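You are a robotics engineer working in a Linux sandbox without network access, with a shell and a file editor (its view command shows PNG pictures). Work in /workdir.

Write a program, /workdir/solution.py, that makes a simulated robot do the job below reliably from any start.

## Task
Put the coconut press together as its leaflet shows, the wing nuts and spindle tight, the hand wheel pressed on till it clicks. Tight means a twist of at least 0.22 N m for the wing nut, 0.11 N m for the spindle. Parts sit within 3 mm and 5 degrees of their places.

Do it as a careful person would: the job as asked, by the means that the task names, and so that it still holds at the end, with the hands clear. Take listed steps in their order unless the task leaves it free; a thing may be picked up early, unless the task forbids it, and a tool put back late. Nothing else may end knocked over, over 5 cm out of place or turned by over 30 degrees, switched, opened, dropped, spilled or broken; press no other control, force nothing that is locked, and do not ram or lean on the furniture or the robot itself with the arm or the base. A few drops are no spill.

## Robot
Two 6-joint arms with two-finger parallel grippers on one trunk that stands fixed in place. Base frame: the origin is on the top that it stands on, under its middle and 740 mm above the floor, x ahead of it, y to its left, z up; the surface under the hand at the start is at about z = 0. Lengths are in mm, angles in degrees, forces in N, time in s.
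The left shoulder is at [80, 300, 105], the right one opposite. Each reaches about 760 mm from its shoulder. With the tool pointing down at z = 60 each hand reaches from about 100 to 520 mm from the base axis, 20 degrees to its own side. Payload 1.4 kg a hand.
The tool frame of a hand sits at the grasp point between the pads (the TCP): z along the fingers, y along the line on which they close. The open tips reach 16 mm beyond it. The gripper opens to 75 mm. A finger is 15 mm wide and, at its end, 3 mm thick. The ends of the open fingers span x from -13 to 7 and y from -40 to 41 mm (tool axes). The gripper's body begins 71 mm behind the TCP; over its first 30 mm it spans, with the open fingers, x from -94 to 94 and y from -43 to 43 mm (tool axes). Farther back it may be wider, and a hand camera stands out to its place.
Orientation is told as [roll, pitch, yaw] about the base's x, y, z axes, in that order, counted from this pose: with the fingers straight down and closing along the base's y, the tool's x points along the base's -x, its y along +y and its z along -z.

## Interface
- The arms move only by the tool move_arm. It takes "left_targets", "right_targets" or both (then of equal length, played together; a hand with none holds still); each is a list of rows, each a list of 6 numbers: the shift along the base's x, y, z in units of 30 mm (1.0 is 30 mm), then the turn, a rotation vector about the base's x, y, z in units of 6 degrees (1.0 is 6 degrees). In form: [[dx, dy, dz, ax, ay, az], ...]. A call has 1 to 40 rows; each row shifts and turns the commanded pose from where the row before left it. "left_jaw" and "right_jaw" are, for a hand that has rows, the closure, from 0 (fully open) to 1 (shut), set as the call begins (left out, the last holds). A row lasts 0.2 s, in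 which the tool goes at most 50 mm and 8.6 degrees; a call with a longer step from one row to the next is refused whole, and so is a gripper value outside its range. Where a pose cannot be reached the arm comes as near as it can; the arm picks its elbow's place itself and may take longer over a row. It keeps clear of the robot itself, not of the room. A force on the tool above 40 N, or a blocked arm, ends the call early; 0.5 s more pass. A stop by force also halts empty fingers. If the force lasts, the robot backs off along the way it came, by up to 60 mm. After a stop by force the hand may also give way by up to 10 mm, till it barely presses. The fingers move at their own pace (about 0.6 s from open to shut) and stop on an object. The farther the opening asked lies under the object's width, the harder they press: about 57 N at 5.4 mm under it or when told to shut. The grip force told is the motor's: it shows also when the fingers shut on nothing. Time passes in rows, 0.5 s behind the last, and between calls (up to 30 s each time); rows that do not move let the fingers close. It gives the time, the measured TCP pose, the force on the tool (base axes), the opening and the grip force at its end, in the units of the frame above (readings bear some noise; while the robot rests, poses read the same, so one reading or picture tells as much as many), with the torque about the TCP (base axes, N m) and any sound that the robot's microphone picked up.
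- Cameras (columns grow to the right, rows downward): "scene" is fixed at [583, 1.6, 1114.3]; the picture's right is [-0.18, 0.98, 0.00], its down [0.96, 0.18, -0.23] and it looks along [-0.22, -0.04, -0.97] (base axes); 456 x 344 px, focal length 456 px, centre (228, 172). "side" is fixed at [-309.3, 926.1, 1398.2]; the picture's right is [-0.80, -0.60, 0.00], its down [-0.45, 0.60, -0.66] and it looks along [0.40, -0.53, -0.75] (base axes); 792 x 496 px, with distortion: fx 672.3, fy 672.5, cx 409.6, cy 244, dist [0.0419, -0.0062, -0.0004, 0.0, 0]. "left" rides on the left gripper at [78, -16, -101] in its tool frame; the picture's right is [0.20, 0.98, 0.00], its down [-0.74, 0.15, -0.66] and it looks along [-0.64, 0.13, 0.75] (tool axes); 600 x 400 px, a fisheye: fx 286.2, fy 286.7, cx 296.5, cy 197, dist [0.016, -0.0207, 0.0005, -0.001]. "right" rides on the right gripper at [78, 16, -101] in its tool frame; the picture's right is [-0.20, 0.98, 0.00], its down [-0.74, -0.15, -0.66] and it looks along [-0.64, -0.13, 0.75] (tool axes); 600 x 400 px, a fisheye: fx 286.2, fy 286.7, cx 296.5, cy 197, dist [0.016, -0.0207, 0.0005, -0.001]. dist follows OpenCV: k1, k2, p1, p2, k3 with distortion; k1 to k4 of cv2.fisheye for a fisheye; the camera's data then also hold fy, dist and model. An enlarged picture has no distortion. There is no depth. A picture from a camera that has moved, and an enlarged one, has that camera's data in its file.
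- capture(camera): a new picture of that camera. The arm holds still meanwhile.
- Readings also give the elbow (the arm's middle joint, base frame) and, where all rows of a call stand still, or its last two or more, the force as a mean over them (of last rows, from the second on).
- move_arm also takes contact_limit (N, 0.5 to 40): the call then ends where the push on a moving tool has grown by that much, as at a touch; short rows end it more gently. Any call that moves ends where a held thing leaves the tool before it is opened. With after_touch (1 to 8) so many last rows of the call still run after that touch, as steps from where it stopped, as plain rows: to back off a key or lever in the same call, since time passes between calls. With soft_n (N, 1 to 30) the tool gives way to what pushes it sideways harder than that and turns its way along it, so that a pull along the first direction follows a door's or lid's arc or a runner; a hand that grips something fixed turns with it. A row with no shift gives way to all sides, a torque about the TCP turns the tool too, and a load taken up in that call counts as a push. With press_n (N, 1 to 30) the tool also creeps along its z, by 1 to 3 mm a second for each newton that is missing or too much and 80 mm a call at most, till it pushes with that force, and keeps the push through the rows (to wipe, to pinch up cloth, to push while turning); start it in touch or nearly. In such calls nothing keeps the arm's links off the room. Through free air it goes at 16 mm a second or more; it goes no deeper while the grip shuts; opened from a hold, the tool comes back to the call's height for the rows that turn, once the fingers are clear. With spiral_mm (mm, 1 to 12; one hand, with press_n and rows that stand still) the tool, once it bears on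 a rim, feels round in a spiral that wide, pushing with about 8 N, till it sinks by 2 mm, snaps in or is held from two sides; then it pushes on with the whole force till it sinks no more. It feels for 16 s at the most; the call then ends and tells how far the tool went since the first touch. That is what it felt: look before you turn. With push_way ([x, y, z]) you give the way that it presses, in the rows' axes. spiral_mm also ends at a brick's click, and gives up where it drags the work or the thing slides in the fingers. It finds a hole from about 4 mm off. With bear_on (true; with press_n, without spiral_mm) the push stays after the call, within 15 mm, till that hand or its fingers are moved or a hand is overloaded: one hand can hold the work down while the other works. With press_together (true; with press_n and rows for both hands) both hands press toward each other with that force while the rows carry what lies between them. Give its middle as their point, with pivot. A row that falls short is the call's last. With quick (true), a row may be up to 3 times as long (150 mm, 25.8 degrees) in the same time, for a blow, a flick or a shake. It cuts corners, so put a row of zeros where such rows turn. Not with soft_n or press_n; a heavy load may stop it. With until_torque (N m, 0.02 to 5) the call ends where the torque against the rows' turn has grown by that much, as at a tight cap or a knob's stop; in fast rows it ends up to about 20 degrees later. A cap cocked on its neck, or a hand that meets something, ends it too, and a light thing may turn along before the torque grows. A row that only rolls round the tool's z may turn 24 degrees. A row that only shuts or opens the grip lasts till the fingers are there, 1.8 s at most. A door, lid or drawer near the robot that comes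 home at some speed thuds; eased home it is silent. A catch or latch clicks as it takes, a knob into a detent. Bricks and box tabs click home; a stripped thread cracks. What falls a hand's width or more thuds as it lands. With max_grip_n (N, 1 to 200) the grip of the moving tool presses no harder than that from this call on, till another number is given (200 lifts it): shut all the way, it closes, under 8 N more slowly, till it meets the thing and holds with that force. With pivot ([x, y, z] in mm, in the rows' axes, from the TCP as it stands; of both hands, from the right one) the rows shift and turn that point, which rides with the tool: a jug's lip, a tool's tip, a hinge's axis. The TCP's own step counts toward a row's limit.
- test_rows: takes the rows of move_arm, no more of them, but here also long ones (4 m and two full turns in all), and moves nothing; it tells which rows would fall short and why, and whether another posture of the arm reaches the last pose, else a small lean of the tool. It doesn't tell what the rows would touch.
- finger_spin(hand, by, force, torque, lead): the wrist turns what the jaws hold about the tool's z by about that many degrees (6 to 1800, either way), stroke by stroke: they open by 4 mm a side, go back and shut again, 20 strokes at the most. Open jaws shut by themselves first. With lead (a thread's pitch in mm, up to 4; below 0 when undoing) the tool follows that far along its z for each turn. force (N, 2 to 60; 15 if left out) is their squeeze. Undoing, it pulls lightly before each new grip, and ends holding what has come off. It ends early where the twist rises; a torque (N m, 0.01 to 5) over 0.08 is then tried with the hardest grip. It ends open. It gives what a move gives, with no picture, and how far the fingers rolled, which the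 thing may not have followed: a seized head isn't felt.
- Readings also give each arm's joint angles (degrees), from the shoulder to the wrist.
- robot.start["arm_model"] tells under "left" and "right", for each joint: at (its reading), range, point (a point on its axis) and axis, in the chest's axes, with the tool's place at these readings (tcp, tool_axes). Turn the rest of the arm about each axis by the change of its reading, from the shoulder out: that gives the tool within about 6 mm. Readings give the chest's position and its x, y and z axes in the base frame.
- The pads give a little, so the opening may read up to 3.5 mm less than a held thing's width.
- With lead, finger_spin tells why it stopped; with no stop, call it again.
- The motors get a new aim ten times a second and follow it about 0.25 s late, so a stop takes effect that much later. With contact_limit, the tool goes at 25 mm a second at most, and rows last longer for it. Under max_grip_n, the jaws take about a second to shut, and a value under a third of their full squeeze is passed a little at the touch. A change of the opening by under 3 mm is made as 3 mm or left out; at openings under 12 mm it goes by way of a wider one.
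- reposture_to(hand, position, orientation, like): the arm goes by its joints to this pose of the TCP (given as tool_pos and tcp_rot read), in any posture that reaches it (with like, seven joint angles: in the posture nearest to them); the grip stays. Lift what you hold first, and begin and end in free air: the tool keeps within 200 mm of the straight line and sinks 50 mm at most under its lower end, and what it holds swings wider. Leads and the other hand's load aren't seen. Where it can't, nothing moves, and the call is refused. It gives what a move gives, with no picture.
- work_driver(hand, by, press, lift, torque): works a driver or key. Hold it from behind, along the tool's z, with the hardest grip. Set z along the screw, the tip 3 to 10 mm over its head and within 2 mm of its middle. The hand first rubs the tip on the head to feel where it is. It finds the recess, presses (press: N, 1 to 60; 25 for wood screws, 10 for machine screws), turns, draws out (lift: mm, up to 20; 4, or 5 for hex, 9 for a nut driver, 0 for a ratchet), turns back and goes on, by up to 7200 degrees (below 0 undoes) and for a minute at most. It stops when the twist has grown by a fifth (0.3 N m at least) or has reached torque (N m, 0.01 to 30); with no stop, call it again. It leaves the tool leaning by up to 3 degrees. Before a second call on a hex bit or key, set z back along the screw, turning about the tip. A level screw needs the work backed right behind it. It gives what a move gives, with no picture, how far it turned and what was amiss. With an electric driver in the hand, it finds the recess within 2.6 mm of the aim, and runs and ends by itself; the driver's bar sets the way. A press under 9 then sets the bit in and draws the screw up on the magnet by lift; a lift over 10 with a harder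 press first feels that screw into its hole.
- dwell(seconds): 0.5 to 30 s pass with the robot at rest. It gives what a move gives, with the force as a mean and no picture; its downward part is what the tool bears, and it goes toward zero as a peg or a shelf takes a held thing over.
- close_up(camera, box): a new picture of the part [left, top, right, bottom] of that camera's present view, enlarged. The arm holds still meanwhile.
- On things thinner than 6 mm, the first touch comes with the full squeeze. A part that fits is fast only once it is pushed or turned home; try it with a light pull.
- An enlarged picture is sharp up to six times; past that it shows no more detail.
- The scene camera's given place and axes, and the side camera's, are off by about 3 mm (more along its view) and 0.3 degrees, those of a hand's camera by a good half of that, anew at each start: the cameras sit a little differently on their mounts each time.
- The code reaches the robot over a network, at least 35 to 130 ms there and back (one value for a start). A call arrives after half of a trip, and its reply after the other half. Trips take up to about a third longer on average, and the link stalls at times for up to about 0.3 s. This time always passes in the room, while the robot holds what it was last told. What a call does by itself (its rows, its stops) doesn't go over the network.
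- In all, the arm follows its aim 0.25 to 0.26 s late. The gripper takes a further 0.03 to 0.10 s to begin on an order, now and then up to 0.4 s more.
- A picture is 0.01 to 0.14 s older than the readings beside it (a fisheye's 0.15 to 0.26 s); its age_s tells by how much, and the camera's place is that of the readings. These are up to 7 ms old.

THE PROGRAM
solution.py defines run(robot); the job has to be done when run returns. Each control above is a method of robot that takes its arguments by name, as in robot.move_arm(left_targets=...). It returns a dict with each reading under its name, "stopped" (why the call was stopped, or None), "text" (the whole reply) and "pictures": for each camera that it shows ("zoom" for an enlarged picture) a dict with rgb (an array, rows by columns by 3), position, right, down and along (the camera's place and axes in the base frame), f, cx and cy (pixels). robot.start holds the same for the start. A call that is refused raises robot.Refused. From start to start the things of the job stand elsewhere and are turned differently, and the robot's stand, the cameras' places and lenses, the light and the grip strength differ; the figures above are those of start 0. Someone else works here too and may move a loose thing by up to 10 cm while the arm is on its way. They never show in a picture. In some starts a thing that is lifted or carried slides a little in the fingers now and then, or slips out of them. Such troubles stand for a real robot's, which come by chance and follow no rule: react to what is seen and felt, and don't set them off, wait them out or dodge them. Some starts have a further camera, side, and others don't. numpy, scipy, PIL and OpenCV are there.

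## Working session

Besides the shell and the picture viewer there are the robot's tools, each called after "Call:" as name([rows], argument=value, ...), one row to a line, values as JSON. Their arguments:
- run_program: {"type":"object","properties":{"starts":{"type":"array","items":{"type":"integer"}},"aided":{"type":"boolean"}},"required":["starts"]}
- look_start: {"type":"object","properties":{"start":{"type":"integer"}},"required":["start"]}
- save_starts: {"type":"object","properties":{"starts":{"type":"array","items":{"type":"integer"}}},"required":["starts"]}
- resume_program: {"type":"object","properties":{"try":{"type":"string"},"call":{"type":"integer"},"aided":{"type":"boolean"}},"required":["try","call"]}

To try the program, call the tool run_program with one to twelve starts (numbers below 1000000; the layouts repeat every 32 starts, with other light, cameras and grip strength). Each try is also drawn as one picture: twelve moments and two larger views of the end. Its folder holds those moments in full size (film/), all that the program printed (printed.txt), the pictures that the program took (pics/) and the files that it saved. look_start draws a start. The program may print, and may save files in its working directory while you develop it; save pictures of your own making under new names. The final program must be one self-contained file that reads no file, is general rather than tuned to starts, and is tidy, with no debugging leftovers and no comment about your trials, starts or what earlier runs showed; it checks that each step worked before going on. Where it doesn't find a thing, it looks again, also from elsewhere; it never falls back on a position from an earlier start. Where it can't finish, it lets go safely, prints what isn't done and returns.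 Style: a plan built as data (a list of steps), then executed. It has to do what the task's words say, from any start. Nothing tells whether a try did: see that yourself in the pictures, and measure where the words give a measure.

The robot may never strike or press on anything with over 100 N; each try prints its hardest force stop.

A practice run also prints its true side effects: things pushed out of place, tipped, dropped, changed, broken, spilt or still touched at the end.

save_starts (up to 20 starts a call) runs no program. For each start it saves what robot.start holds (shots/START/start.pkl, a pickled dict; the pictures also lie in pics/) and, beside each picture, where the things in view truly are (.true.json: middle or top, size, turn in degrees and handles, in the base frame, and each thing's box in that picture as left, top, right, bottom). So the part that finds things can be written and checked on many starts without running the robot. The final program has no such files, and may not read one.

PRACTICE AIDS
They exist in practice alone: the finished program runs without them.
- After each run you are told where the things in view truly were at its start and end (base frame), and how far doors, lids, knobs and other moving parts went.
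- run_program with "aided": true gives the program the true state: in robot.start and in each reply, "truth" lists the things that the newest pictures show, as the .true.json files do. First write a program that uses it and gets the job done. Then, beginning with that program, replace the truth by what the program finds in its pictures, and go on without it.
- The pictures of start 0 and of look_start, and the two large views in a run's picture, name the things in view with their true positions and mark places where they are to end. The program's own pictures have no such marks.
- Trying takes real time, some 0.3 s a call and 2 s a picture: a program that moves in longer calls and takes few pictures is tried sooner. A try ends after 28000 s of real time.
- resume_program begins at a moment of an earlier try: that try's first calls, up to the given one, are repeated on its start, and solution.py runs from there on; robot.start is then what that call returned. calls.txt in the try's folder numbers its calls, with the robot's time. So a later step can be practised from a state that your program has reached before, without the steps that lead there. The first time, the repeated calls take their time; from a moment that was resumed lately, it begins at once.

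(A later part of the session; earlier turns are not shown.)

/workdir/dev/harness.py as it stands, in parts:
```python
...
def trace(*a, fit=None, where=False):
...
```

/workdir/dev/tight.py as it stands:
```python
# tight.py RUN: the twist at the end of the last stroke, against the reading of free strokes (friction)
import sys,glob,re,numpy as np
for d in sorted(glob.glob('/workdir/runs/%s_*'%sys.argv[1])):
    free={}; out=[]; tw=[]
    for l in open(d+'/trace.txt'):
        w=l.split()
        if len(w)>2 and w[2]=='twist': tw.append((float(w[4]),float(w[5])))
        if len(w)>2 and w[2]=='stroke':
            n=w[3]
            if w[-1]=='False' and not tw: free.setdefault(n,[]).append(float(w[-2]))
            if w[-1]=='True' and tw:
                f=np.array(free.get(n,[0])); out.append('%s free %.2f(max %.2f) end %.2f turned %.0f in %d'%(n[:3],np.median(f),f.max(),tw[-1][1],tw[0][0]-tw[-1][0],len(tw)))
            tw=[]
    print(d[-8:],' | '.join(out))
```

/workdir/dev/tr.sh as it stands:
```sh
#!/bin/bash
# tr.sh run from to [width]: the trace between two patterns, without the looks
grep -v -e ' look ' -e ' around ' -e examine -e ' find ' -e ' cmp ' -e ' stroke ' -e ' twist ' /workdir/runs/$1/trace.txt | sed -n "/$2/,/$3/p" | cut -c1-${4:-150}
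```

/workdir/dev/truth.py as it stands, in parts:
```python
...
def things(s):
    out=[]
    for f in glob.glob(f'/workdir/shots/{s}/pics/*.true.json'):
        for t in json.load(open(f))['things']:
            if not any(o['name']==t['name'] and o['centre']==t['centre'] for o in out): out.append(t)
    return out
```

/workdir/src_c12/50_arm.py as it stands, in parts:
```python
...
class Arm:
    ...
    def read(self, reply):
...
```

```bash
cd /workdir
python3 dev/tight.py 036; for s in $(seq 172 183); do echo "$s $(grep SOUND runs/036_start$s/trace.txt | awk '{print $1":"$5$6$7}' | tr '\n' ' ')"; done | tr '\n' ';'; echo; for s in 172 174 178; do echo == $s; dev/tr.sh 036_start$s 'CHECKPOINT wheel' 'CHECKPOINT end' 190 | grep -v -e hold -e clutter | head -60; done
```

```text
start172 fir free 0.21(max 0.26) end 0.69 turned 0 in 1 | sec free 0.16(max 0.19) end 0.64 turned 3 in 2 | spi free 0.19(max 0.23) end 0.92 turned 0 in 1
start173 fir free 0.19(max 0.24) end 0.64 turned 2 in 2 | sec free 0.17(max 0.23) end 0.76 turned 1 in 2 | spi free 0.19(max 0.23) end 0.57 turned 0 in 1
start174 fir free 0.20(max 0.25) end 0.63 turned 2 in 2 | sec free 0.17(max 0.27) end 0.71 turned 26 in 10 | spi free 0.17(max 0.21) end 0.73 turned 0 in 1
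start175 fir free 0.16(max 0.19) end 0.74 turned 2 in 2 | sec free 0.20(max 0.24) end 0.65 turned 3 in 2 | spi free 0.18(max 0.24) end 0.52 turned 0 in 1
start176 fir free 0.16(max 0.27) end 0.61 turned 0 in 1 | sec free 0.19(max 0.32) end 0.62 turned 0 in 1 | spi free 0.17(max 0.21) end 0.59 turned 0 in 1
start177 fir free 0.21(max 0.25) end 0.69 turned 40 in 15 | sec free 0.18(max 0.23) end 0.68 turned 3 in 2 | spi free 0.21(max 0.26) end 0.74 turned 0 in 1
start178 fir free 0.19(max 0.27) end 0.78 turned 0 in 1 | sec free 0.17(max 0.21) end 0.71 turned 0 in 1 | spi free 0.17(max 0.20) end 0.41 turned 0 in 1
start179 fir free 0.18(max 0.23) end 0.66 turned 0 in 1 | sec free 0.17(max 0.24) end 0.75 turned 3 in 2 | spi free 0.18(max 0.22) end 0.63 turned 5 in 3
start180 fir free 0.17(max 0.36) end 0.69 turned 0 in 1 | sec free 0.19(max 0.23) end 0.63 turned 0 in 1 | spi free 0.20(max 0.23) end 0.53 turned 6 in 3
start181 fir free 0.14(max 0.16) end 0.61 turned 0 in 1 | sec free 0.17(max 0.23) end 0.60 turned 0 in 1 | spi free 0.16(max 0.23) end 0.55 turned 12 in 5
start182 fir free 0.21(max 0.23) end 0.65 turned 16 in 7 | sec free 0.19(max 0.23) end 0.61 turned 0 in 1 | spi free 0.20(max 0.24) end 0.62 turned 0 in 1
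start183 fir free 0.20(max 0.24) end 0.65 turned 0 in 1 | sec free 0.18(max 0.20) end 0.72 turned 3 in 2 | spi free 0.17(max 0.21) end 0.65 turned 0 in 1
172 994:snap ;173 992:snap ;174 1020:snap ;175 1086:snap ;176 1075:snap ;177 1125:snap ;178 1110:snap ;179 962:snap ;180 985:snap ;181 1010:snap ;182 956:snap ;183 964:snap ;
== 172
915 1432 CHECKPOINT wheel 915
915 1432 choose wheel spindle right 1.63 48.50 30.00 [237.36 29.77 220.02]
916 1440 stopped stopped in row 34 (right hand): the arm was blocked (arm near the robot's body); the commanded pose is now the measured one
916 1440 TROUBLE wheel the arm was stopped: stopped in row 34 (right hand): the arm was blocked (arm near the robot's body); the commanded pose is now the measured one glide:1159 < drive:179
923 1451 choose wheel None right 3.12 48.50 20.00 [324.00 -188.00 0.00]
929 1464 settle 0 [-0.19 -0.07 -0.08 -0.01 0.27 -0.43]
931 1466 settle 0 [0.30 -0.46 0.04 -0.12 0.10 -0.10]
932 1468 gripped wheel 52.00 55.00
939 1476 settle 0 [-0.34 -0.39 0.16 0.00 0.10 -0.47]
940 1478 down -2.50 0.13 [1.73 -0.08 5.35] [0.36 -0.16]
946 1481 placed wheel [0.92 0.95 nan] [0.59 0.09 0.55] 0.30 in stand [98.24 -212.58 0.53]
946 1481 choose wheel spindle right 3.12 48.50 40.00 [237.37 29.80 220.02]
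953 1490 settle 0 [1.54 0.76 1.55 0.33 -0.25 -0.18]
955 1492 settle 0 [-0.70 -0.71 -0.65 0.23 -0.15 -0.14]
956 1494 gripped wheel 52.00 55.00
964 1501 relative wheel [0.92 -2.70 35.54] 0.87 sd [0.36 0.20 0.24 0.20 0.23 5.56]
969 1506 relative wheel [0.39 -1.43 15.29] 0.07 sd [0.24 0.24 0.24 0.24 0.21 4.53]
971 1509 settle 2 [-0.46 0.23 -0.88 0.94 0.60 3.59]
975 1509 relative wheel [-0.04 -0.62 15.78] 0.95 sd [0.19 0.22 0.21 0.23 0.20 4.01]
976 1511 settle 1 [-0.53 0.14 -0.78 0.97 0.75 5.68]
980 1511 relative wheel [0.04 -0.55 15.72] 0.99 sd [0.16 0.19 0.19 0.23 0.19 3.74]
980 1511 settle 0 [-0.57 0.14 -0.72 0.93 0.85 6.55]
982 1515 gate 11 2.69 [1.00 7.60 5.20] [-0.55 0.53]
987 1517 relative wheel [-0.16 0.30 0.86] 0.60 sd [0.22 0.24 0.22 0.22 0.21 3.55]
988 1520 push 8 -1.03 [0.77 2.61 7.63] [0.12 -0.12 0.02] [-0.19 1.14 1.73 6.25 -1.01 -0.06] [0.19 0.11 -0.05 0.40 -0.09 -0.13] 
989 1521 push 12 -2.63 [0.94 0.98 8.91] [0.11 -0.14 0.09] [-0.05 2.15 2.26 9.52 -1.17 0.51] [0.05 -0.08 0.31 0.51 -0.65 -0.85] 
990 1523 push 16 -3.05 [2.16 2.11 11.39] [0.08 -0.20 0.08] [0.04 3.08 2.96 12.91 -1.66 0.60] [-0.05 -0.20 0.49 0.46 -0.93 -1.09] 
991 1525 push 20 -3.99 [2.05 0.90 12.01] [0.09 -0.25 0.13] [0.18 4.00 3.58 16.34 -2.01 0.54] [-0.19 -0.30 0.76 0.35 -1.39 -1.20] 
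992 1526 push 24 -5.27 [2.36 0.61 14.20] [0.16 -0.23 0.13] [0.28 4.79 4.29 19.43 -2.54 0.47] [-0.29 -0.27 0.93 0.50 -1.72 -1.29] 
993 1528 push 28 -10.08 [2.22 -0.55 15.24] [0.17 -0.21 0.11] [0.24 5.18 4.83 18.87 -2.69 0.54] [-0.34 0.31 1.07 0.51 -1.96 -1.16] 
994 1530 SOUND heard snap
994 1530 push 32 -11.09 [0.80 -0.65 17.52] [0.14 -0.39 0.11] [0.10 5.88 5.61 19.39 -3.46 1.15] [-0.27 0.54 1.02 0.50 -1.77 -1.69] snap
995 1532 eased -0.73 [0.87 -1.34 -1.93] [-0.05 -0.06 0.15] [-0.30 -0.25 0.21 -0.29 -1.01 -1.22]
997 1536 CHECKPOINT end 997
== 174
932 1530 CHECKPOINT wheel 932
932 1530 choose wheel None right 1.78 54.60 30.00 [268.00 -104.00 0.00]
938 1547 TROUBLE wheel the right arm fell short send:1096 < follow:1126 < glide:1158 < pick:2293 < carry_out:2424 < take_to_seat:2447
946 1568 choose wheel None right 1.71 54.60 30.00 [192.00 -132.00 0.00]
954 1590 settle 0 [0.63 -0.23 0.88 -0.09 0.06 0.30]
956 1592 settle 0 [0.83 -0.96 0.99 -0.05 0.25 -0.08]
957 1594 gripped wheel 52.00 49.70
964 1604 settle 0 [0.41 -1.42 0.31 -0.19 0.09 0.01]
965 1606 down -2.50 -0.67 [-1.05 2.48 5.15] [0.62 0.57]
971 1609 placed wheel [1.00 0.85 0.97] [0.62 0.76 -0.24] 0.71 in stand [193.18 -166.27 -0.47]
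971 1609 choose wheel spindle left 3.05 48.50 40.00 [368.23 52.59 219.60]
978 1633 settle 0 [-1.27 0.19 -0.62 0.03 -0.14 -0.56]
980 1635 settle 0 [-0.93 0.50 0.25 0.13 -0.17 -0.21]
981 1638 gripped wheel 52.00 50.50
989 1644 relative wheel [-0.03 -1.20 34.66] 0.65 sd [0.34 0.43 0.31 0.22 0.21 3.59]
994 1648 relative wheel [1.68 0.01 13.66] 0.26 sd [0.34 0.44 0.30 0.21 0.20 3.39]
996 1651 settle 2 [-0.22 0.58 0.74 0.14 -0.19 -0.05]
1000 1651 relative wheel [-0.07 -0.54 14.00] 0.40 sd [0.31 0.39 0.27 0.21 0.19 3.25]
1000 1651 settle 0 [-0.20 0.51 1.00 0.22 -0.32 -0.01]
1002 1654 gate 11 8.59 [4.90 -3.00 6.70] [-0.48 0.80]
1007 1656 relative wheel [-0.33 -0.26 15.70] 0.25 sd [0.32 0.41 0.29 0.21 0.19 3.09]
1007 1656 settle 0 [0.16 0.40 -0.69 0.29 0.01 0.24]
1009 1659 gate 11 1.45 [6.30 -4.70 5.30] [-1.02 1.33]
1014 1660 relative wheel [-0.95 0.95 1.11] 0.05 sd [0.32 0.42 0.26 0.21 0.19 2.97]
1015 1663 push 8 -0.48 [0.21 -0.67 4.56] [-0.13 -0.15 -0.01] [0.07 1.14 1.74 5.82 0.14 -0.14] [-0.08 0.19 -0.24 0.48 -0.09 0.30] 
1016 1665 push 12 -1.45 [1.55 -1.90 10.13] [-0.13 -0.22 0.04] [0.17 1.99 2.68 8.64 0.66 0.42] [-0.18 0.19 -0.28 1.02 -0.65 -0.20] 
1017 1666 push 16 -2.03 [1.76 -2.50 13.12] [-0.18 -0.28 0.12] [0.28 2.77 3.61 11.81 1.11 0.95] [-0.29 0.25 -0.32 1.19 -1.19 -0.66] 
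1018 1668 push 20 -2.89 [1.22 -3.36 15.40] [-0.19 -0.35 0.17] [0.34 3.47 4.59 14.93 1.13 0.82] [-0.34 0.40 -0.39 1.45 -1.34 -0.46] 
1019 1670 push 24 -5.34 [2.10 -3.87 18.28] [-0.16 -0.35 0.16] [0.44 4.39 5.13 18.08 1.26 1.09] [-0.45 0.33 -0.03 1.65 -1.70 -0.64] 
1020 1671 SOUND heard snap
1020 1671 push 28 -7.42 [1.84 -4.69 21.60] [-0.26 -0.49 0.24] [0.60 4.93 5.88 17.67 1.30 1.45] [-0.62 0.78 -0.09 1.59 -1.92 -1.01] snap
1021 1674 eased -0.62 [-1.04 -0.83 -0.45] [-0.06 -0.07 0.19] [-0.38 0.28 -0.47 0.48 -0.93 -1.10]
1023 1677 CHECKPOINT end 1023
== 178
972 1528 CHECKPOINT wheel 972
972 1528 choose wheel spindle right 2.04 48.50 50.00 [352.27 98.07 219.42]
980 1540 settle 0 [-0.06 -0.28 -1.56 0.03 -0.03 0.08]
984 1545 settle 2 [0.22 1.22 -0.16 0.24 -0.20 -0.64]
985 1547 gripped wheel 52.00 55.20
993 1554 relative wheel [-2.13 0.25 31.37] 0.78 sd [0.47 0.40 0.24 0.19 0.21 3.82]
998 1558 relative wheel [0.86 1.04 10.78] 0.45 sd [0.51 0.39 0.24 0.19 0.22 3.64]
1001 1562 settle 3 [0.10 0.54 -0.77 -0.38 0.22 0.38]
1005 1562 relative wheel [-0.52 0.10 15.95] 0.47 sd [0.45 0.34 0.21 0.18 0.21 3.48]
1005 1562 settle 0 [0.29 0.37 -0.95 -0.52 0.34 0.35]
1007 1564 gate 11 8.95 [1.80 8.60 7.40] [-0.89 0.56]
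1012 1566 relative wheel [-0.42 -0.69 14.80] 0.34 sd [0.44 0.32 0.21 0.18 0.22 3.36]
1013 1568 settle 1 [-0.37 0.40 -0.07 -0.39 -0.15 -0.09]
1017 1568 relative wheel [-0.26 -0.37 14.98] 0.58 sd [0.39 0.29 0.19 0.17 0.21 3.26]
1017 1568 settle 0 [-0.25 0.40 0.03 -0.41 -0.16 0.05]
1019 1570 gate 11 9.92 [3.90 8.20 7.80] [-0.89 -0.65]
1024 1572 relative wheel [0.16 -0.91 16.20] 0.55 sd [0.42 0.31 0.21 0.18 0.21 3.16]
1026 1575 settle 2 [0.20 -0.09 0.19 0.67 0.40 -1.23]
1030 1575 relative wheel [-0.34 0.15 14.68] 0.83 sd [0.39 0.29 0.19 0.17 0.21 3.08]
1030 1575 settle 0 [0.23 0.18 0.32 0.74 0.41 -1.08]
1032 1578 gate 11 8.73 [2.80 7.70 7.60] [-1.07 0.38]
1037 1580 relative wheel [-0.07 -0.39 16.03] 0.11 sd [0.42 0.32 0.21 0.17 0.21 3.00]
1037 1580 settle 0 [-0.38 0.24 -1.03 -0.18 0.40 0.23]
1039 1583 gate 11 9.96 [1.70 7.80 7.40] [-0.66 -0.39]
1044 1585 relative wheel [-0.51 -0.17 16.61] 0.55 sd [0.42 0.32 0.21 0.18 0.21 2.91]
1044 1585 settle 0 [0.03 0.49 -1.61 -0.37 -0.15 0.77]
1046 1588 gate 11 10.21 [1.40 6.70 8.70] [-0.72 -0.26]
1046 1588 TROUBLE wheel the wheel does not go in lower:2386 < press_on:2656 < carry_out:2425 < take_to_seat:2456 < attempt:2717 < do:2733
1057 1605 settle 0 [-1.42 0.35 -0.84 -0.22 -0.07 0.36]
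1058 1607 down -2.50 0.97 [1.81 -1.81 5.01] [-1.29 2.85]
1064 1610 placed wheel [0.77 1.00 nan] [-3.00 5.26 0.64] 0.29 in stand [101.62 -198.10 0.55]
1067 1618 choose wheel spindle left 3.12 48.50 40.00 [352.27 98.18 219.43]
1074 1634 settle 0 [0.10 0.72 -1.04 -0.31 0.23 0.09]
1076 1636 settle 0 [-1.32 0.37 0.16 -0.01 0.13 -0.20]
1077 1638 gripped wheel 52.00 55.00
1085 1644 relative wheel [0.89 0.18 30.96] 0.69 sd [0.17 0.22 0.21 0.25 0.17 2.79]
1090 1647 relative wheel [1.03 -0.81 13.57] 0.63 sd [0.16 0.22 0.20 0.23 0.15 2.72]
1095 1653 settle 5 [0.53 0.16 -1.90 1.13 -0.63 -1.55]
1099 1653 relative wheel [-0.60 0.46 16.74] 1.70 sd [0.15 0.20 0.18 0.23 0.15 2.66]
1099 1653 settle 0 [0.59 0.24 -1.74 1.22 -0.66 -0.78]
1101 1656 gate 11 7.43 [5.40 -2.00 6.80] [0.73 0.31]
1106 1658 relative wheel [0.28 -0.15 0.47] 0.18 sd [0.15 0.20 0.18 0.23 0.15 2.62]
1107 1660 push 8 0.09 [0.15 -0.10 4.24] [-0.10 -0.11 -0.04] [-0.12 1.08 1.70 5.94 -1.07 0.15] [0.12 0.13 -0.26 0.54 -0.08 0.09] 
1108 1661 push 12 -1.41 [0.97 -0.66 8.87] [-0.19 -0.16 -0.01] [0.14 1.97 2.35 9.09 -1.16 0.72] [-0.14 -0.01 -0.02 0.67 -0.67 -0.43] 
1109 1663 push 16 -2.21 [1.34 -1.49 12.34] [-0.19 -0.21 0.11] [0.14 2.81 3.12 12.27 -1.31 1.11] [-0.14 -0.08 0.11 0.80 -1.25 -0.77] 
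1110 1664 SOUND heard snap
1110 1664 push 20 -3.62 [-0.95 -2.75 11.68] [-0.34 -0.36 0.16] [0.37 3.31 4.00 15.44 -1.82 1.14] [-0.37 0.18 0.12 0.89 -1.51 -0.76] snap
1111 1666 eased -0.09 [-0.71 -2.39 0.28] [-0.04 -0.13 0.21] [-0.27 -0.02 -0.06 -0.01 -0.70 -0.99]
1113 1669 CHECKPOINT end 1113
```

```bash
cd /workdir && dev/tr.sh 036_start175 'CHECKPOINT spindle' 'swing' 170 | grep -v -e clutter | head -50; grep -E "look .* spindle" runs/036_start175/trace.txt | cut -c1-130 | head -24; grep -h " stroke spindle" runs/036_start175/trace.txt | tail -3
```

```text
776 1133 CHECKPOINT spindle 776
776 1133 choose spindle crossbar right 2.95 27.60 75.00 [336.18 -15.87 156.22]
786 1150 settle 0 [0.85 -0.11 -1.65 -0.10 0.06 -0.01]
788 1152 settle 0 [-0.33 -0.26 -0.21 0.09 -0.18 -0.10]
789 1154 gripped spindle 26.50 50.00
791 1156 TROUBLE spindle the spindle is not in the hand as it was check_hold:2320 < pick:2313 < carry_out:2424 < take_to_seat:2456 < attempt:2717 < do:2733
797 1163 hold spindle 26.50 49.00 [0.05 -0.79 0.35 0.14 0.04 -0.99]
799 1165 hold spindle 26.50 49.20 [-0.01 -0.68 0.44 0.30 -0.11 -0.77]
799 1165 settle 0 [-0.04 -0.11 0.16 0.13 0.06 0.08]
800 1167 down -2.50 -0.47 [0.47 0.85 4.33] [0.41 -0.08]
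801 1167 hold spindle 26.50 49.90 [-0.02 -0.65 0.40 0.34 -0.05 -0.72]
806 1170 placed spindle [0.64 0.82 0.89] [0.37 -0.20 -0.25] 81.54 in stand [178.91 0.81 5.88]
810 1173 choose spindle crossbar right 3.07 27.60 50.00 [336.15 -15.87 156.22]
817 1180 settle 0 [0.29 0.60 1.89 -0.12 0.05 0.10]
819 1182 settle 0 [0.14 1.01 0.27 -0.08 -0.17 0.45]
820 1184 gripped spindle 26.50 48.70
822 1186 hold spindle 26.50 48.40 [0.83 -0.72 -0.43 -0.10 1.49 -0.12]
825 1194 hold spindle 26.50 48.90 [0.90 -0.72 -0.41 -0.31 1.24 -0.27]
828 1194 relative spindle [-2.28 0.40 41.37] 0.69 sd [0.18 0.13 0.19 0.14 0.17 2.67]
830 1197 hold spindle 26.50 49.00 [1.00 -0.54 -0.56 -0.04 0.63 -0.04]
833 1197 relative spindle [0.85 -0.32 25.13] 1.22 sd [0.16 0.11 0.17 0.12 0.15 2.61]
835 1201 settle 2 [-0.06 0.54 1.30 -0.25 -0.48 -0.21]
836 1201 hold spindle 26.50 48.70 [1.02 -0.57 -0.73 -0.10 0.48 -0.06]
839 1201 relative spindle [-0.38 -0.04 24.18] 0.99 sd [0.15 0.11 0.15 0.11 0.14 2.57]
839 1201 settle 0 [-0.21 0.32 1.32 -0.41 -0.52 -0.38]
842 1208 hold spindle 26.50 48.90 [1.12 -0.63 -0.82 -0.56 0.62 -0.53]
845 1208 relative spindle [0.20 -0.05 18.78] 0.36 sd [0.15 0.15 0.17 0.15 0.13 2.46]
847 1211 hold spindle 26.50 48.30 [1.11 -0.59 -0.77 -1.17 0.58 -0.96]
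850 1211 relative spindle [-0.04 0.25 18.09] 0.61 sd [0.83 0.52 1.18 0.26 0.30 3.70]
850 1211 thread 18.78 18.09 [-4.07 -3.49 -11.33] [-0.04 0.25]
853 1216 swing right 2.07 50.00 100.00 -10.00
48 16 look side spindle 0.79 196 [0.92 -1.07 0.40 0.06 -0.91 -1.28] 20.75 ov0043
60 57 look right spindle 0.55 242 [0.55 0.56 -0.52 0.06 0.17 -0.28] 7.48 ov0073
780 1146 look right spindle 0.55 258 [-0.60 -0.63 -1.21 -0.09 0.07 0.05] 3.69 ov0708
782 1146 look right spindle 0.59 256 [-0.14 -0.92 -0.28 0.11 -0.04 0.21] 28.37 ov0710
786 1150 look right spindle 0.58 256 [0.15 0.71 -0.04 0.17 -0.10 0.02] 2.80 ov0712
788 1152 look right spindle 0.69 251 [0.32 -0.17 -0.35 -0.06 -0.12 0.13] 5.09 ov0713
791 1156 look right spindle 0.50 204 [-1.00 -0.36 0.80 -1.23 -2.08 -2.47] 2.04 ov0714
793 1157 look right spindle 0.51 203 [-0.88 -0.41 0.82 0.70 6.37 1.65] 3.63 ov0715
797 1163 look right spindle 0.60 202 [-0.04 0.15 -0.05 0.18 -0.18 0.07] 1.25 ov0718
799 1165 look right spindle 0.55 204 [0.28 -0.19 0.47 -0.93 -2.04 -0.61] 3.15 ov0719
801 1167 look right spindle 0.62 202 [0.04 0.04 -0.03 0.05 -0.08 0.00] 0.45 ov0720
804 1170 look right spindle 0.64 257 [-0.45 0.22 -0.38 -0.75 -1.26 0.09] 2.22 ov0721
805 1170 look scene spindle 0.82 198 [0.12 -0.34 0.63 -0.17 0.68 -0.43] 5.36 ov0722
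806 1170 look side spindle 0.89 197 [0.17 0.21 0.52 -0.24 -0.05 -0.12] 5.88 ov0723
809 1173 look right spindle 0.63 242 [0.78 0.37 -0.09 0.99 1.66 -0.67] 37.32 ov0728
813 1177 look right spindle 0.64 265 [0.88 -0.28 2.93 0.51 0.44 0.74] 19.94 ov0733
817 1180 look right spindle 0.57 263 [-0.25 0.58 -1.91 -0.67 -0.00 0.02] 7.96 ov0735
819 1182 look right spindle 0.66 262 [0.12 -0.22 -0.81 -0.24 -0.06 0.28] 3.83 ov0736
822 1186 look right spindle 0.79 220 [-0.90 -0.23 -0.98 2.21 2.66 -0.18] 3.04 ov0737
825 1194 look right spindle 0.85 218 [-0.02 -0.14 0.00 -0.21 0.33 0.06] 1.18 ov0741
827 1194 look scene spindle 0.80 84 [0.67 0.52 2.00 -0.09 0.48 4.09] 9.02 ov0744
828 1194 look side spindle 0.89 173 [0.16 0.20 3.68 -1.55 0.84 0.99] 20.78 ov0746
830 1197 look right spindle 0.88 221 [-0.11 -0.05 -0.07 0.06 0.07 0.04] 1.32 ov0747
832 1197 look scene spindle 0.88 78 [-0.20 -0.13 0.01 -0.12 -0.02 0.16] 3.87 ov0750
1032 1574 stroke spindle 1.76 -76.25 100.44 -109.40 26.80 [-0.90 -5.80 -0.70] 0.24 False
1036 1586 stroke spindle 0.24 167.10 100.29 -75.19 26.70 [0.80 2.20 1.50] -0.09 True
1041 1595 stroke spindle -0.66 95.56 100.71 -1.40 26.90 [8.19 2.57 5.73] 0.52 True
```

```bash
cd /workdir && cat > dev/gates.py <<'EOF'
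# gates.py RUN...: how many tries each gate took
import sys,glob,collections
C=collections.defaultdict(collections.Counter)
for r in sys.argv[1:]:
  for d in sorted(glob.glob('/workdir/runs/%s_*'%r)):
    part=None; n=0; th=0
    for l in open(d+'/trace.txt'):
        w=l.split()
        if len(w)<4: continue
        if w[2]=='choose': part=w[3]; n=0; th=0
        if w[2]=='gate':
            n+=1
            if float(w[4])<float(w[3])-3: C[part,w[3]][n]+=1; n=0
            elif n==5: C[part,w[3]]['X']+=1; n=0
        if w[2]=='thread': th+=1
        if w[2]=='swing' and th: C[part,'thread'][th]+=1; th=0
for k,v in C.items(): print(k,dict(sorted(v.items(),key=str)))
EOF
python3 dev/gates.py 032 034 035 036; cat runs/03[2456]_*/trace.txt | grep TROUBLE | grep -v injected | awk '{ $1="";$2="";$3=""; print}' | sed 's/ [a-z_]*:[0-9]* <.*//' | cut -c1-110 | sed 's/row [0-9]*//' | sort | uniq -c | sort -rn | head -50
```

```text
('beaker', '44') {1: 48}
('beaker', '6') {1: 48}
('pan', '12') {1: 48}
('sieve', '8') {1: 48}
('bag', '16') {1: 48}
('cylinder', '70') {1: 48}
('cylinder', '9') {1: 48}
('piston', '37') {1: 45}
('crossbar', '26') {1: 43, 2: 1}
('first', 'thread') {1: 44}
('second', 'thread') {1: 43}
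('spindle', 'thread') {1: 41, 2: 1}
('wheel', '11') {'X': 1, 1: 37, 2: 2, 3: 1, 4: 1}
      7    wheel no grip takes the wheel to its seat
      7    spindle out of reach
      6    spindle the spindle is not on the table
      6    piston the piston is not on the table
      6    piston no hand gets at the piston as it lies
      6    cylinder things are not as they were at the cylinder
      6    crossbar no hand gets at the crossbar as it lies
      5    cylinder no hand gets at the cylinder as it lies
      4    pan things are not as they were at the pan
      4    pan the arm was stopped: stopped in  (right hand): the held thing left the tool; the commanded pose is
      4    cylinder the arm was stopped: stopped in  (left hand): the held thing left the tool; the commanded pos
      3    crossbar the arm was stopped: stopped in  (right hand): the held thing left the tool; the commanded po
      2    sieve things are not as they were at the sieve
      2    second nut the second nut is not on the table
      2    second nut the fingers did not get the second nut
      2    first nut things are not as they were at the first nut
      2    first nut the arm was stopped: stopped in  (right hand): the held thing left the tool; the commanded p
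      2    bag the arm was stopped: stopped in  (left hand): the held thing left the tool; the commanded pose is 
      1    wheel things are not as they were at the wheel
      1    wheel the wheel does not sit right
      1    wheel the wheel does not go in
      1    wheel the right arm fell short
      1    wheel the arm was stopped: stopped in  (right hand): the arm was blocked (arm near the robot's body);
      1    spindle the spindle is not in the hand as it was
      1    spindle the arm was stopped: stopped in  (right hand): the held thing left the tool; the commanded pos
      1    sieve the arm was stopped: stopped in  (right hand): the held thing left the tool; the commanded pose 
      1    sieve the arm was stopped: stopped in  (left hand): the held thing left the tool; the commanded pose i
      1    second nut things are not as they were at the second nut
      1    second nut the second nut is not where it was put
      1    second nut the left arm fell short
      1    second nut the arm was stopped: stopped in  (right hand): the arm was blocked (forearm on the robot's
      1    second nut the arm was stopped: stopped in  (left hand): the held thing left the tool; the commanded p
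      1    second nut no hand gets at the second nut as it lies
      1    piston things are not as they were at the piston
      1    piston the arm was stopped: stopped in  (left hand): the held thing left the tool; the commanded pose
      1    pan the pan does not sit right
      1    pan the hand cannot get to the pan this way
      1    pan the arm was stopped: stopped in  (left hand): the held thing left the tool; the commanded pose is 
      1    cylinder the cylinder does not sit right
      1    beaker the hand cannot get to the beaker this way
      1    beaker the beaker is lost
      1    beaker the beaker does not sit right
      1    beaker the arm was stopped: stopped in  (right hand): the held thing left the tool; the commanded pos
      1    bag things are not as they were at the bag
      1    bag out of reach
```

```bash
cd /workdir && dev/ov.sh 036_start175 3 0.9 708 713 714 715 737 741; cat src/30_view.py | sed -n 95,256p
```

```text
        if self._strength is None:
            gx, gy = (cv2.Sobel(self.tone, cv2.CV_32F, *d) / 8 for d in ((1, 0), (0, 1)))
            xx, xy, yy = (cv2.GaussianBlur((a * b).sum(2), (0, 0), 0.8) for a, b in ((gx, gx), (gx, gy), (gy, gy)))
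            size = np.sqrt(xx + yy + 1e-12)
            clear, maps = ((size - 0.015) / (size + 0.05)).clip(0), []
            for a in np.arange(8) * np.pi / 4:
                m = clear * (((xx - yy) * float(np.cos(a)) + 2 * xy * float(np.sin(a))) / size ** 2).clip(0) ** 2
                m = cv2.GaussianBlur(m, (0, 0), 1.2)
                maps.append(m - 0.8 * cv2.blur(m, (25, 25)))
            self._strength = np.array(maps)
        return self._strength

    def score(self, uv, normals):
        """Mean edge strength under sets of pixels (... x n x 2) with the given normals (n x 2)."""
        u, v = np.moveaxis(np.round(uv).astype(int), -1, 0)
        inside = (u >= 0) & (u < self.size[0]) & (v >= 0) & (v < self.size[1])
        return (self.strength()[octant(normals), v * inside, u * inside] * inside).mean(-1)

    def edges_of(self, shape, pose, spacing):
        """The edges of a shape at pose that face the camera: points (camera frame), normals, edge numbers."""
        eye = inv(pose)[:3, 3]
        points, ways, edge = shape.outline(eye)
        seen = apply(pose, points)
        step = self.project(seen + 0.1 * ways @ pose[:3, :3].T) - self.project(seen)
        run = np.cumsum(np.linalg.norm(step, axis=1).clip(0, 1) * 10 * shape.STEP / spacing)
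        keep = np.flatnonzero((np.diff(np.floor(run), prepend=0) > 0) & self.shows(seen))
        keep = keep[~shape.hides(points[keep], eye)]
        return seen[keep], unit(step[keep])[:, ::-1] * [1, -1], edge[keep]

    def motion(self, points, pivot):
        """How pixels move when their points are nudged about the pivot (n x 2 x 6)."""
        slopes = self.slopes(points)
        return np.concatenate([slopes, np.radians(np.cross((points - pivot)[:, None], slopes))], 2)


class Screen:
    """What stands in a camera's way, in its frame: placed shapes and balls (x, y, z, radius)."""

    def __init__(self, shapes, balls):
        self.shapes, self.balls = [(shape, inv(pose)) for shape, pose in shapes], balls

    def hides(self, points):
        length = np.linalg.norm(points, axis=1, keepdims=True)
        centres, radii = self.balls[:, :3], self.balls[:, 3]
        along = ((points / length) @ centres.T).clip(0, length)
        square = (centres ** 2).sum(1) - 2 * along * ((points / length) @ centres.T) + along ** 2
        hidden = (square < radii ** 2).any(1)
        for shape, back in self.shapes:
            hidden[~hidden] = shape.hides(apply(back, points[~hidden]), back[:3, 3])
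        return hidden


class Fit:
    """Shapes that belong together, laid on the edges of a picture.

    pose is their frame in the camera's; spread is its covariance before the picture was seen.
    """
    MODEL_ERROR = 0.25

    def __init__(self, view, members, pose, screen):
        self.view, self.members, self.pose, self.screen = view, members, pose, screen
        self.count, self.match, self.H, self.pull = 0, 0.0, np.zeros((6, 6)), np.zeros(6)
        self.share = 0.0                            # how much of the first shape is in sight

    def visible(self, view, pose, spacing=3.0):
        placed = [(shape, pose @ offset) for shape, offset in self.members]
        found = []
        for k, (shape, where) in enumerate(placed):
            points, normals, edge = view.edges_of(shape, where, spacing)
            keep = ~Screen(placed[:k] + placed[k + 1:], np.zeros((0, 4))).hides(points)
            found.append((points[keep], normals[keep], edge[keep] + 1000 * k))
        points, normals, edge = (np.concatenate(column) for column in zip(*found))
        keep = ~self.screen.hides(points)
        self.share = keep.sum() / max(len(keep), 1) * view.shows(apply(pose, self.members[0][0].corners), 0).mean()
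        return points[keep], normals[keep], edge[keep]

    def rank(self, poses, shifts):
        """The poses, each under the shift that suits it best, from the best match to the worst."""
        size = self.members[0][0].radius * self.view.f[0] / np.linalg.norm(self.pose[:3, 3])
        view, found = self.view.halved(int(np.log2(max(size / 36, 1)))), []
        for pose in poses:
            points, normals, _ = self.visible(view, pose)
            if len(points) > 8:
                scores = view.score(view.project(points + shifts[:, None]), normals) / (1 + 15 / len(points))
                found.append((scores.max(), shifted(pose, shifts[scores.argmax()])))
        return [pose for _, pose in sorted(found, key=lambda entry: -entry[0])]

    def guess(self, attitudes, shares, reach):
        """Poses for the attitudes, from the best match to the worst.

        Each is tried within reach of the present place, and at some shares of the present distance.
        """
        shape, found = self.members[0][0], []
        middle = apply(self.pose, shape.centre)
        view = self.view.halved(int(np.log2(max(shape.radius * self.view.f[0] / np.linalg.norm(middle) / 17, 1))))
        per_pixel, half = np.linalg.pinv(view.slopes(middle)), int(reach * view.f[0] / np.linalg.norm(middle))
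        strength = np.pad(view.strength(), ((0, 0), (half, half), (half, half)))
        windows = np.lib.stride_tricks.sliding_window_view(strength, (2 * half + 1,) * 2, axis=(1, 2))
        for R in attitudes:
            points, normals, _ = view.edges_of(shape, frame(middle - R @ shape.centre, R), 2.5)
            u, v = view.project(points - np.multiply.outer(1 - shares, [middle])).clip(0, view.size - 1).round().T
            scores = windows[octant(normals)[:, None], v.astype(int), u.astype(int)].sum(0) / (len(points) + 40)
            k, down, right = np.unravel_index(scores.argmax(), scores.shape)
            to = middle + per_pixel @ [right - half, down - half]
            R = rot(np.degrees(np.cross(unit(middle), unit(to)))) @ R
            found.append((scores.max(), frame(shares[k] * to - R @ shape.centre, R)))
        return [pose for _, pose in sorted(found, key=lambda entry: -entry[0])]

    def search(self, spread):
        """Try many poses at random, from coarse to fine."""
        values, vectors = np.linalg.eigh(spread)
        root, random = vectors * np.sqrt(values.clip(0)), np.random.default_rng(0)
        points, normals, _ = self.visible(self.view, self.pose, 8)
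        if len(points) < 5:
            return
        motion = np.einsum("ni,nij->nj", normals, self.view.motion(points, self.pose[:3, 3]))
        wobble, taken = np.sqrt(((motion @ root) ** 2).sum(1).mean()), np.zeros(6)
        extent = np.ptp(self.view.project(points), axis=0).max()
        share = 1.0
        while share * wobble > 1.2:
            view = self.view.halved(int(np.log2(max(min(share * wobble / 2.5, extent / 50), 1))))
            points, normals, _ = self.visible(view, self.pose)
            if len(points) < 5:
                return
            pick = random.permutation(len(points))[:260]
            points, normals = points[pick].astype(np.float32), normals[pick]
            tries = random.normal(size=(2400 if share == 1 else 1000, 6)) * 1.2 * share
            tries[0] = 0
            moves = np.einsum("nij,kj->kni", view.motion(points, self.pose[:3, 3]), tries @ root.T, optimize=True)
            scores = view.score(view.project(points) + moves, normals)
            scores = (scores + 0.01) * np.exp(-((tries + taken) ** 2).sum(1) / 120)
            step = tries[scores.argmax()]
            self.pose, taken, share = nudge(self.pose, root @ step), taken + step, share / 2.5

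    def refine(self, spread):
        """Least squares on the nearest edges; each edge may lie a little off the model."""
        view, prior, start = self.view, np.linalg.inv(spread + 1e-4 * np.eye(6)), self.pose
        for round_, reach in enumerate((3, 2.2, 1.6, 1.4)):
            if round_ % 2 == 0:
                points, normals, edge = self.visible(view, self.pose)
                if len(points) < 12:
                    return
                local, edge = apply(inv(self.pose), points), np.unique(edge, return_inverse=True)[1]
            points = apply(self.pose, local)
            offset, clear = view.find_edges(view.project(points), normals, reach)
            A = np.einsum("ni,nij->nj", normals, view.motion(points, self.pose[:3, 3]))
            weight = clear / (1 + (offset / reach) ** 2) ** 2
            play = self.MODEL_ERROR * view.f[0] / np.linalg.norm(self.pose[:3, 3]) + 0.15
            sums = np.zeros((edge.max() + 1, 8))
            np.add.at(sums, edge, weight[:, None] * np.c_[A, offset, np.ones(len(A))])
            shared = sums[:, :6].T / (sums[:, 7] + play ** -2)
            self.H = A.T @ (weight[:, None] * A) - shared @ sums[:, :6]
            self.pull = A.T @ (weight * offset) - shared @ sums[:, 6]
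            step = np.linalg.solve(self.H + prior, self.pull + prior @ between(self.pose, start))
            self.pose, self.pull = nudge(self.pose, step), self.pull - self.H @ step
        self.count = len(points)
        self.match = np.mean(clear * (np.abs(offset - A @ step) < 0.9 + play))

    def surprise(self, pose, spread):
        """The squared distance of the fit from an expected pose, in standard deviations."""
        pull = self.H @ between(pose, self.pose) + self.pull
        return pull @ np.linalg.solve(self.H + self.H @ spread @ self.H + 1e-3 * np.eye(6), pull)
```

View /tmp/m.png

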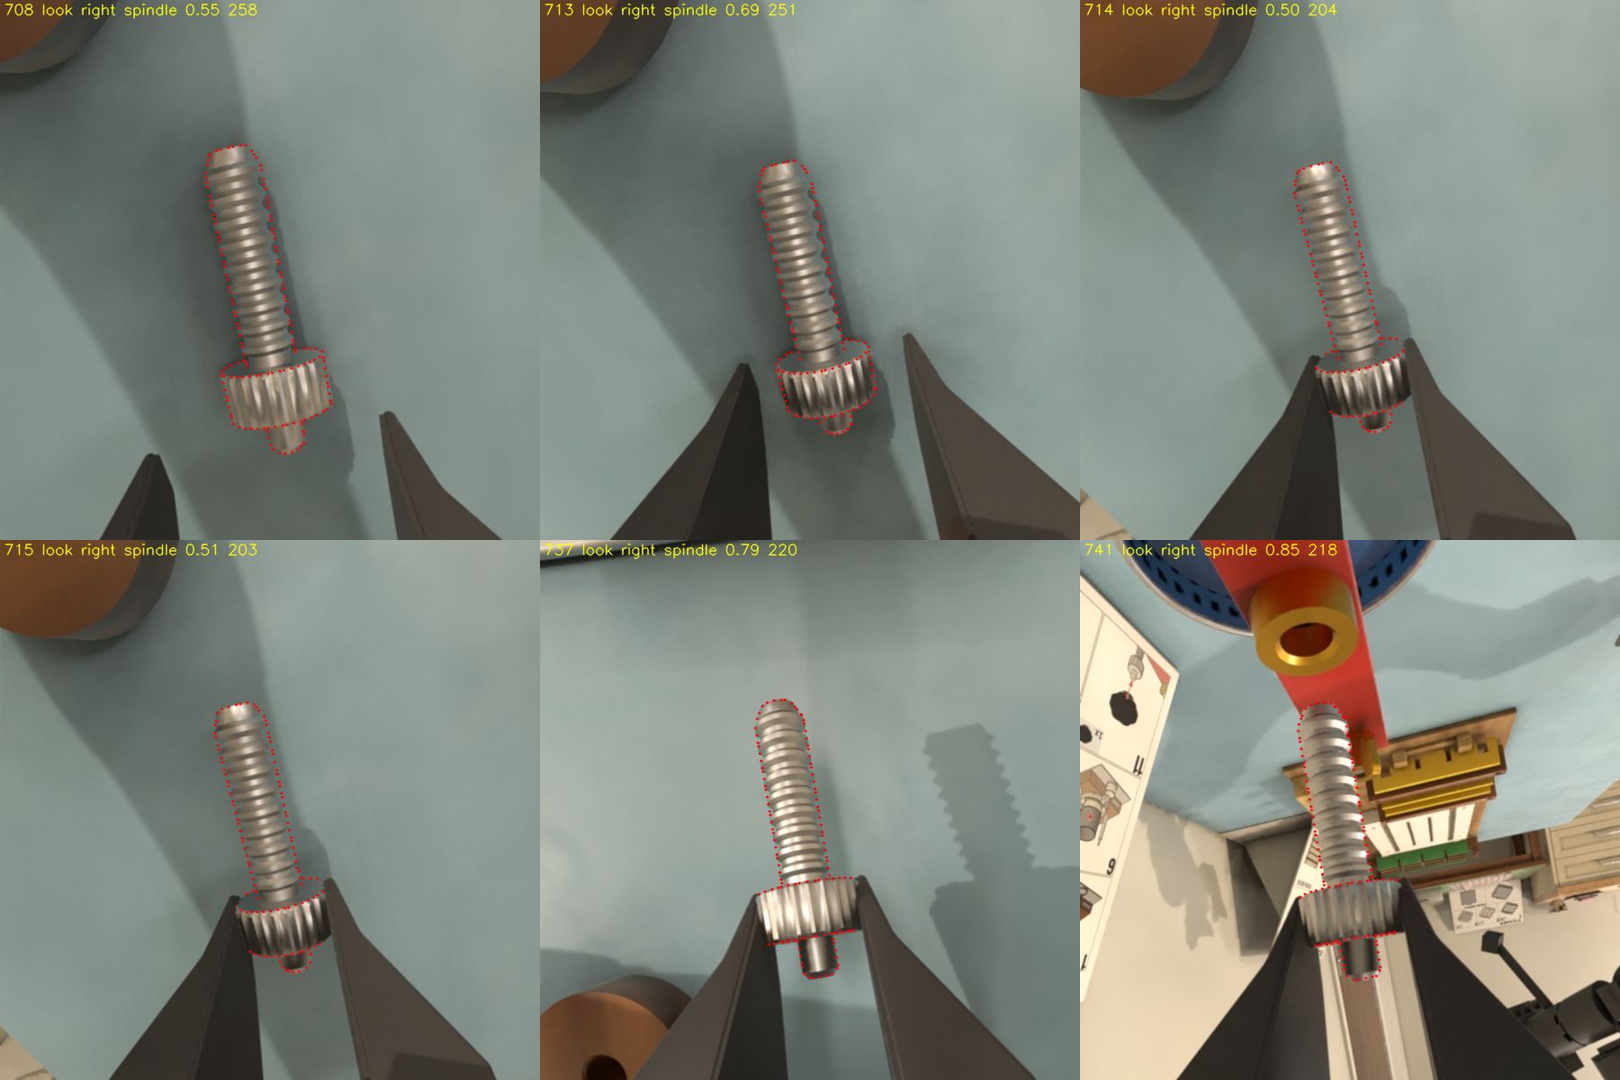

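```bash
cd /workdir && cat > dev/matches.py <<'EOF'
import sys,glob,collections,re,numpy as np
C=collections.defaultdict(list)
for r in sys.argv[1:]:
  for d in sorted(glob.glob('/workdir/runs/%s_*'%r)):
    for l in open(d+'/trace.txt'):
        m=re.match(r'\d+ \d+ look (\w+) ([a-z ]+?) (\d\.\d+) (\d+) .* (ov\d+)',l)
        if m: C[m[2].split()[-1],'hand' if m[1] in('left','right') else 'fixed'].append((float(m[3]),d[-12:],m[5],int(m[4])))
for k in sorted(C):
    v=np.array([x[0] for x in C[k]]); print('%-9s %-5s n=%4d'%(*k,len(v)),np.percentile(v,[1,3,10,50]).round(2),'<.5: %d  .5-.6: %d'%((v<.5).sum(),((v>=.5)&(v<.6)).sum()))
EOF
python3 dev/matches.py 035 036; grep -h "examine \(left\|right\) spindle" runs/03[56]_*/trace.txt | awk '{print $6}' | sort -n | tr '\n' ' '
```

```text
bag       fixed n= 511 [0.79 0.82 0.85 0.93] <.5: 0  .5-.6: 0
bag       hand  n= 396 [0.7  0.71 0.75 0.82] <.5: 1  .5-.6: 1
beaker    fixed n= 150 [0.79 0.8  0.86 0.93] <.5: 0  .5-.6: 0
beaker    hand  n= 339 [0.85 0.86 0.88 0.93] <.5: 0  .5-.6: 0
block     fixed n=  18 [0.92 0.92 0.93 0.96] <.5: 0  .5-.6: 0
block     hand  n=  24 [0.84 0.86 0.89 0.93] <.5: 0  .5-.6: 0
crossbar  fixed n= 557 [0.83 0.87 0.94 0.99] <.5: 0  .5-.6: 0
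crossbar  hand  n= 821 [0.84 0.91 0.94 0.98] <.5: 0  .5-.6: 0
cylinder  fixed n= 617 [0.81 0.85 0.87 0.93] <.5: 1  .5-.6: 0
cylinder  hand  n= 542 [0.64 0.73 0.8  0.92] <.5: 5  .5-.6: 0
leaflet   fixed n=  29 [0.96 0.97 0.97 1.  ] <.5: 0  .5-.6: 0
nut       fixed n= 234 [0.77 0.86 0.92 0.97] <.5: 0  .5-.6: 1
nut       hand  n=1901 [0.64 0.85 0.95 0.98] <.5: 1  .5-.6: 9
pan       fixed n=1311 [0.7  0.77 0.8  0.88] <.5: 0  .5-.6: 6
pan       hand  n= 785 [0.69 0.72 0.76 0.86] <.5: 0  .5-.6: 0
piston    fixed n= 229 [0.78 0.79 0.81 0.91] <.5: 0  .5-.6: 0
piston    hand  n= 293 [0.76 0.78 0.8  0.9 ] <.5: 0  .5-.6: 0
sieve     fixed n= 448 [0.92 0.95 0.98 1.  ] <.5: 1  .5-.6: 0
sieve     hand  n= 417 [0.92 0.96 0.98 0.99] <.5: 1  .5-.6: 0
spindle   fixed n= 297 [0.69 0.73 0.78 0.87] <.5: 0  .5-.6: 0
spindle   hand  n= 841 [0.55 0.59 0.67 0.81] <.5: 0  .5-.6: 30
stand     fixed n=1447 [0.77 0.84 0.88 0.96] <.5: 0  .5-.6: 0
stand     hand  n=2055 [0.76 0.83 0.9  0.97] <.5: 0  .5-.6: 0
wheel     fixed n= 106 [0.85 0.86 0.89 0.97] <.5: 0  .5-.6: 0
wheel     hand  n= 315 [0.73 0.78 0.82 0.89] <.5: 0  .5-.6: 0
0.48 0.51 0.51 0.52 0.53 0.53 0.54 0.57 0.57 0.57 0.57 0.57 0.58 0.58 0.58 0.58 0.58 0.59 0.59 0.60 0.62 0.62 0.63 0.63 0.63 0.64 0.64 0.64 0.65 0.65 0.65 0.66 0.66 0.66 0.66 0.66 0.66 0.66 0.67 0.69 0.69 0.70 0.71 0.71 0.71 0.71 0.72 0.73 0.73 0.73 0.75 0.77 0.77 0.77 0.77 0.78 
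```

```bash
cd /workdir && cat > /tmp/t2.py <<'EOF'
import sys,glob,collections,re,numpy as np
sys.path.insert(0,'/workdir/dev'); import truth
R=collections.defaultdict(list)
for d in sorted(glob.glob('/workdir/runs/03[0-6]_*')):
    s=int(d.split('start')[1]); t=[t for t in truth.things(s%32) if t['name']=='spindle']
    if not t: continue
    c=np.array(t[0]['centre'][:2])
    try: L=open(d+'/trace.txt').read().split('CHECKPOINT spindle')[0].split('\n')
    except: continue
    for l in L:
        m=re.match(r'\d+ \d+ examine (\w+) spindle (\d\.\d+) (\S+) (\d+) \[(\S+) (\S+) .*(ov\d+)',l)
        if m:
            far=np.hypot(float(m[5])-c[0],float(m[6])-c[1])>30
            R['hand' if m[1] in('left','right') else 'fixed',bool(far)].append((float(m[2]),d[-12:],m[7]))
for k,v in R.items():
    a=np.array([x[0] for x in v]); print(k,len(a),np.percentile(a,[0,5,25,50,75,95,100]).round(2), sorted(v)[-5:] if k[1] else sorted(v)[:5])
EOF
python3 /tmp/t2.py; sed -n 60,94p src/30_view.py
```

```text
('fixed', False) 164 [0.   0.46 0.68 0.77 0.85 0.89 0.96] [(0.0, '/031_start66', 'ov0048'), (0.0, '034_start100', 'ov0024'), (0.0, '035_start160', 'ov0025'), (0.38, '034_start130', 'ov0057'), (0.44, '/030_start47', 'ov0025')]
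('hand', False) 117 [0.   0.32 0.54 0.64 0.68 0.75 0.78] [(0.0, '/030_start55', 'ov0388'), (0.14, '/033_start77', 'ov0168'), (0.21, '034_start130', 'ov0145'), (0.3, '/030_start46', 'ov0175'), (0.31, '034_start130', 'ov0446')]
('fixed', True) 294 [0.   0.   0.34 0.46 0.63 0.86 1.  ] [(0.96, '/030_start54', 'ov0020'), (0.96, '035_start169', 'ov0020'), (0.97, '/032_start71', 'ov0022'), (0.97, '034_start139', 'ov0021'), (1.0, '/032_start70', 'ov0028')]
('hand', True) 454 [0.   0.22 0.37 0.44 0.56 0.72 0.94] [(0.77, '/031_start66', 'ov1005'), (0.78, '/031_start66', 'ov0141'), (0.83, '034_start130', 'ov0360'), (0.84, '/031_start66', 'ov0636'), (0.94, '/033_start86', 'ov0176')]
        uv = self.project(points)
        inside = ((uv > margin) & (uv < self.size - 1 - margin)).all(-1) & (points[..., 2] > 10)
        if self.fisheye:
            inside &= unit(points)[..., 2] > 0.5
        return inside

    def slopes(self, points):
        """How the pixels move with the points (n x 2 x 3)."""
        uv = self.project(points)
        return np.stack([(self.project(points + 0.01 * e) - uv) / 0.01 for e in (X, Y, Z)], -1)

    def sample(self, image, uv):
        shape = uv.shape[:-1]
        uv = uv.reshape(-1, 2).astype(np.float32)
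        uv = np.vstack([uv, np.zeros((512 - len(uv) % 512, 2), np.float32)]).reshape(-1, 512, 2)
        out = cv2.remap(image, uv, None, cv2.INTER_LINEAR, borderMode=cv2.BORDER_REPLICATE)
        return out.reshape(-1, *image.shape[2:])[:np.prod(shape)].reshape(*shape, *image.shape[2:])

    def find_edges(self, uv, normals, reach):
        """For each pixel, how far along its normal the likeliest edge lies, and how clear that is."""
        s = np.arange(-np.ceil(1.6 * reach + 2), np.ceil(1.6 * reach + 2) + 0.1, 0.5)
        along = normals[:, ::-1] * [1, -1]
        line = uv[:, None] + s[:, None] * normals[:, None]
        tone = sum(self.sample(self.tone, line + t * along[:, None]) for t in (-1.4, 0, 1.4)) / 3
        step = np.linalg.norm(tone[:, 2:] - tone[:, :-2], axis=2)
        s, mid = s[2:-2], step[:, 1:-1]
        peak = (mid >= step[:, :-2]) & (mid > step[:, 2:])
        merit = np.where(peak, mid / (mid + 0.12) * np.exp(-0.5 * (s / reach) ** 2), 0)
        k, rows = merit.argmax(1), np.arange(len(uv))
        a, b, c = step[rows, k], step[rows, k + 1], step[rows, k + 2]
        offset = s[k] + 0.25 * ((a - c) / np.minimum(a - 2 * b + c, -1e-6)).clip(-1, 1)
        return offset, np.where(peak[rows, k], ((b - 0.015) / 0.04).clip(0, 1), 0)

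    def strength(self):
        """Edge strength above its surroundings, for eight directions of the normal, spread over a few pixels."""
```

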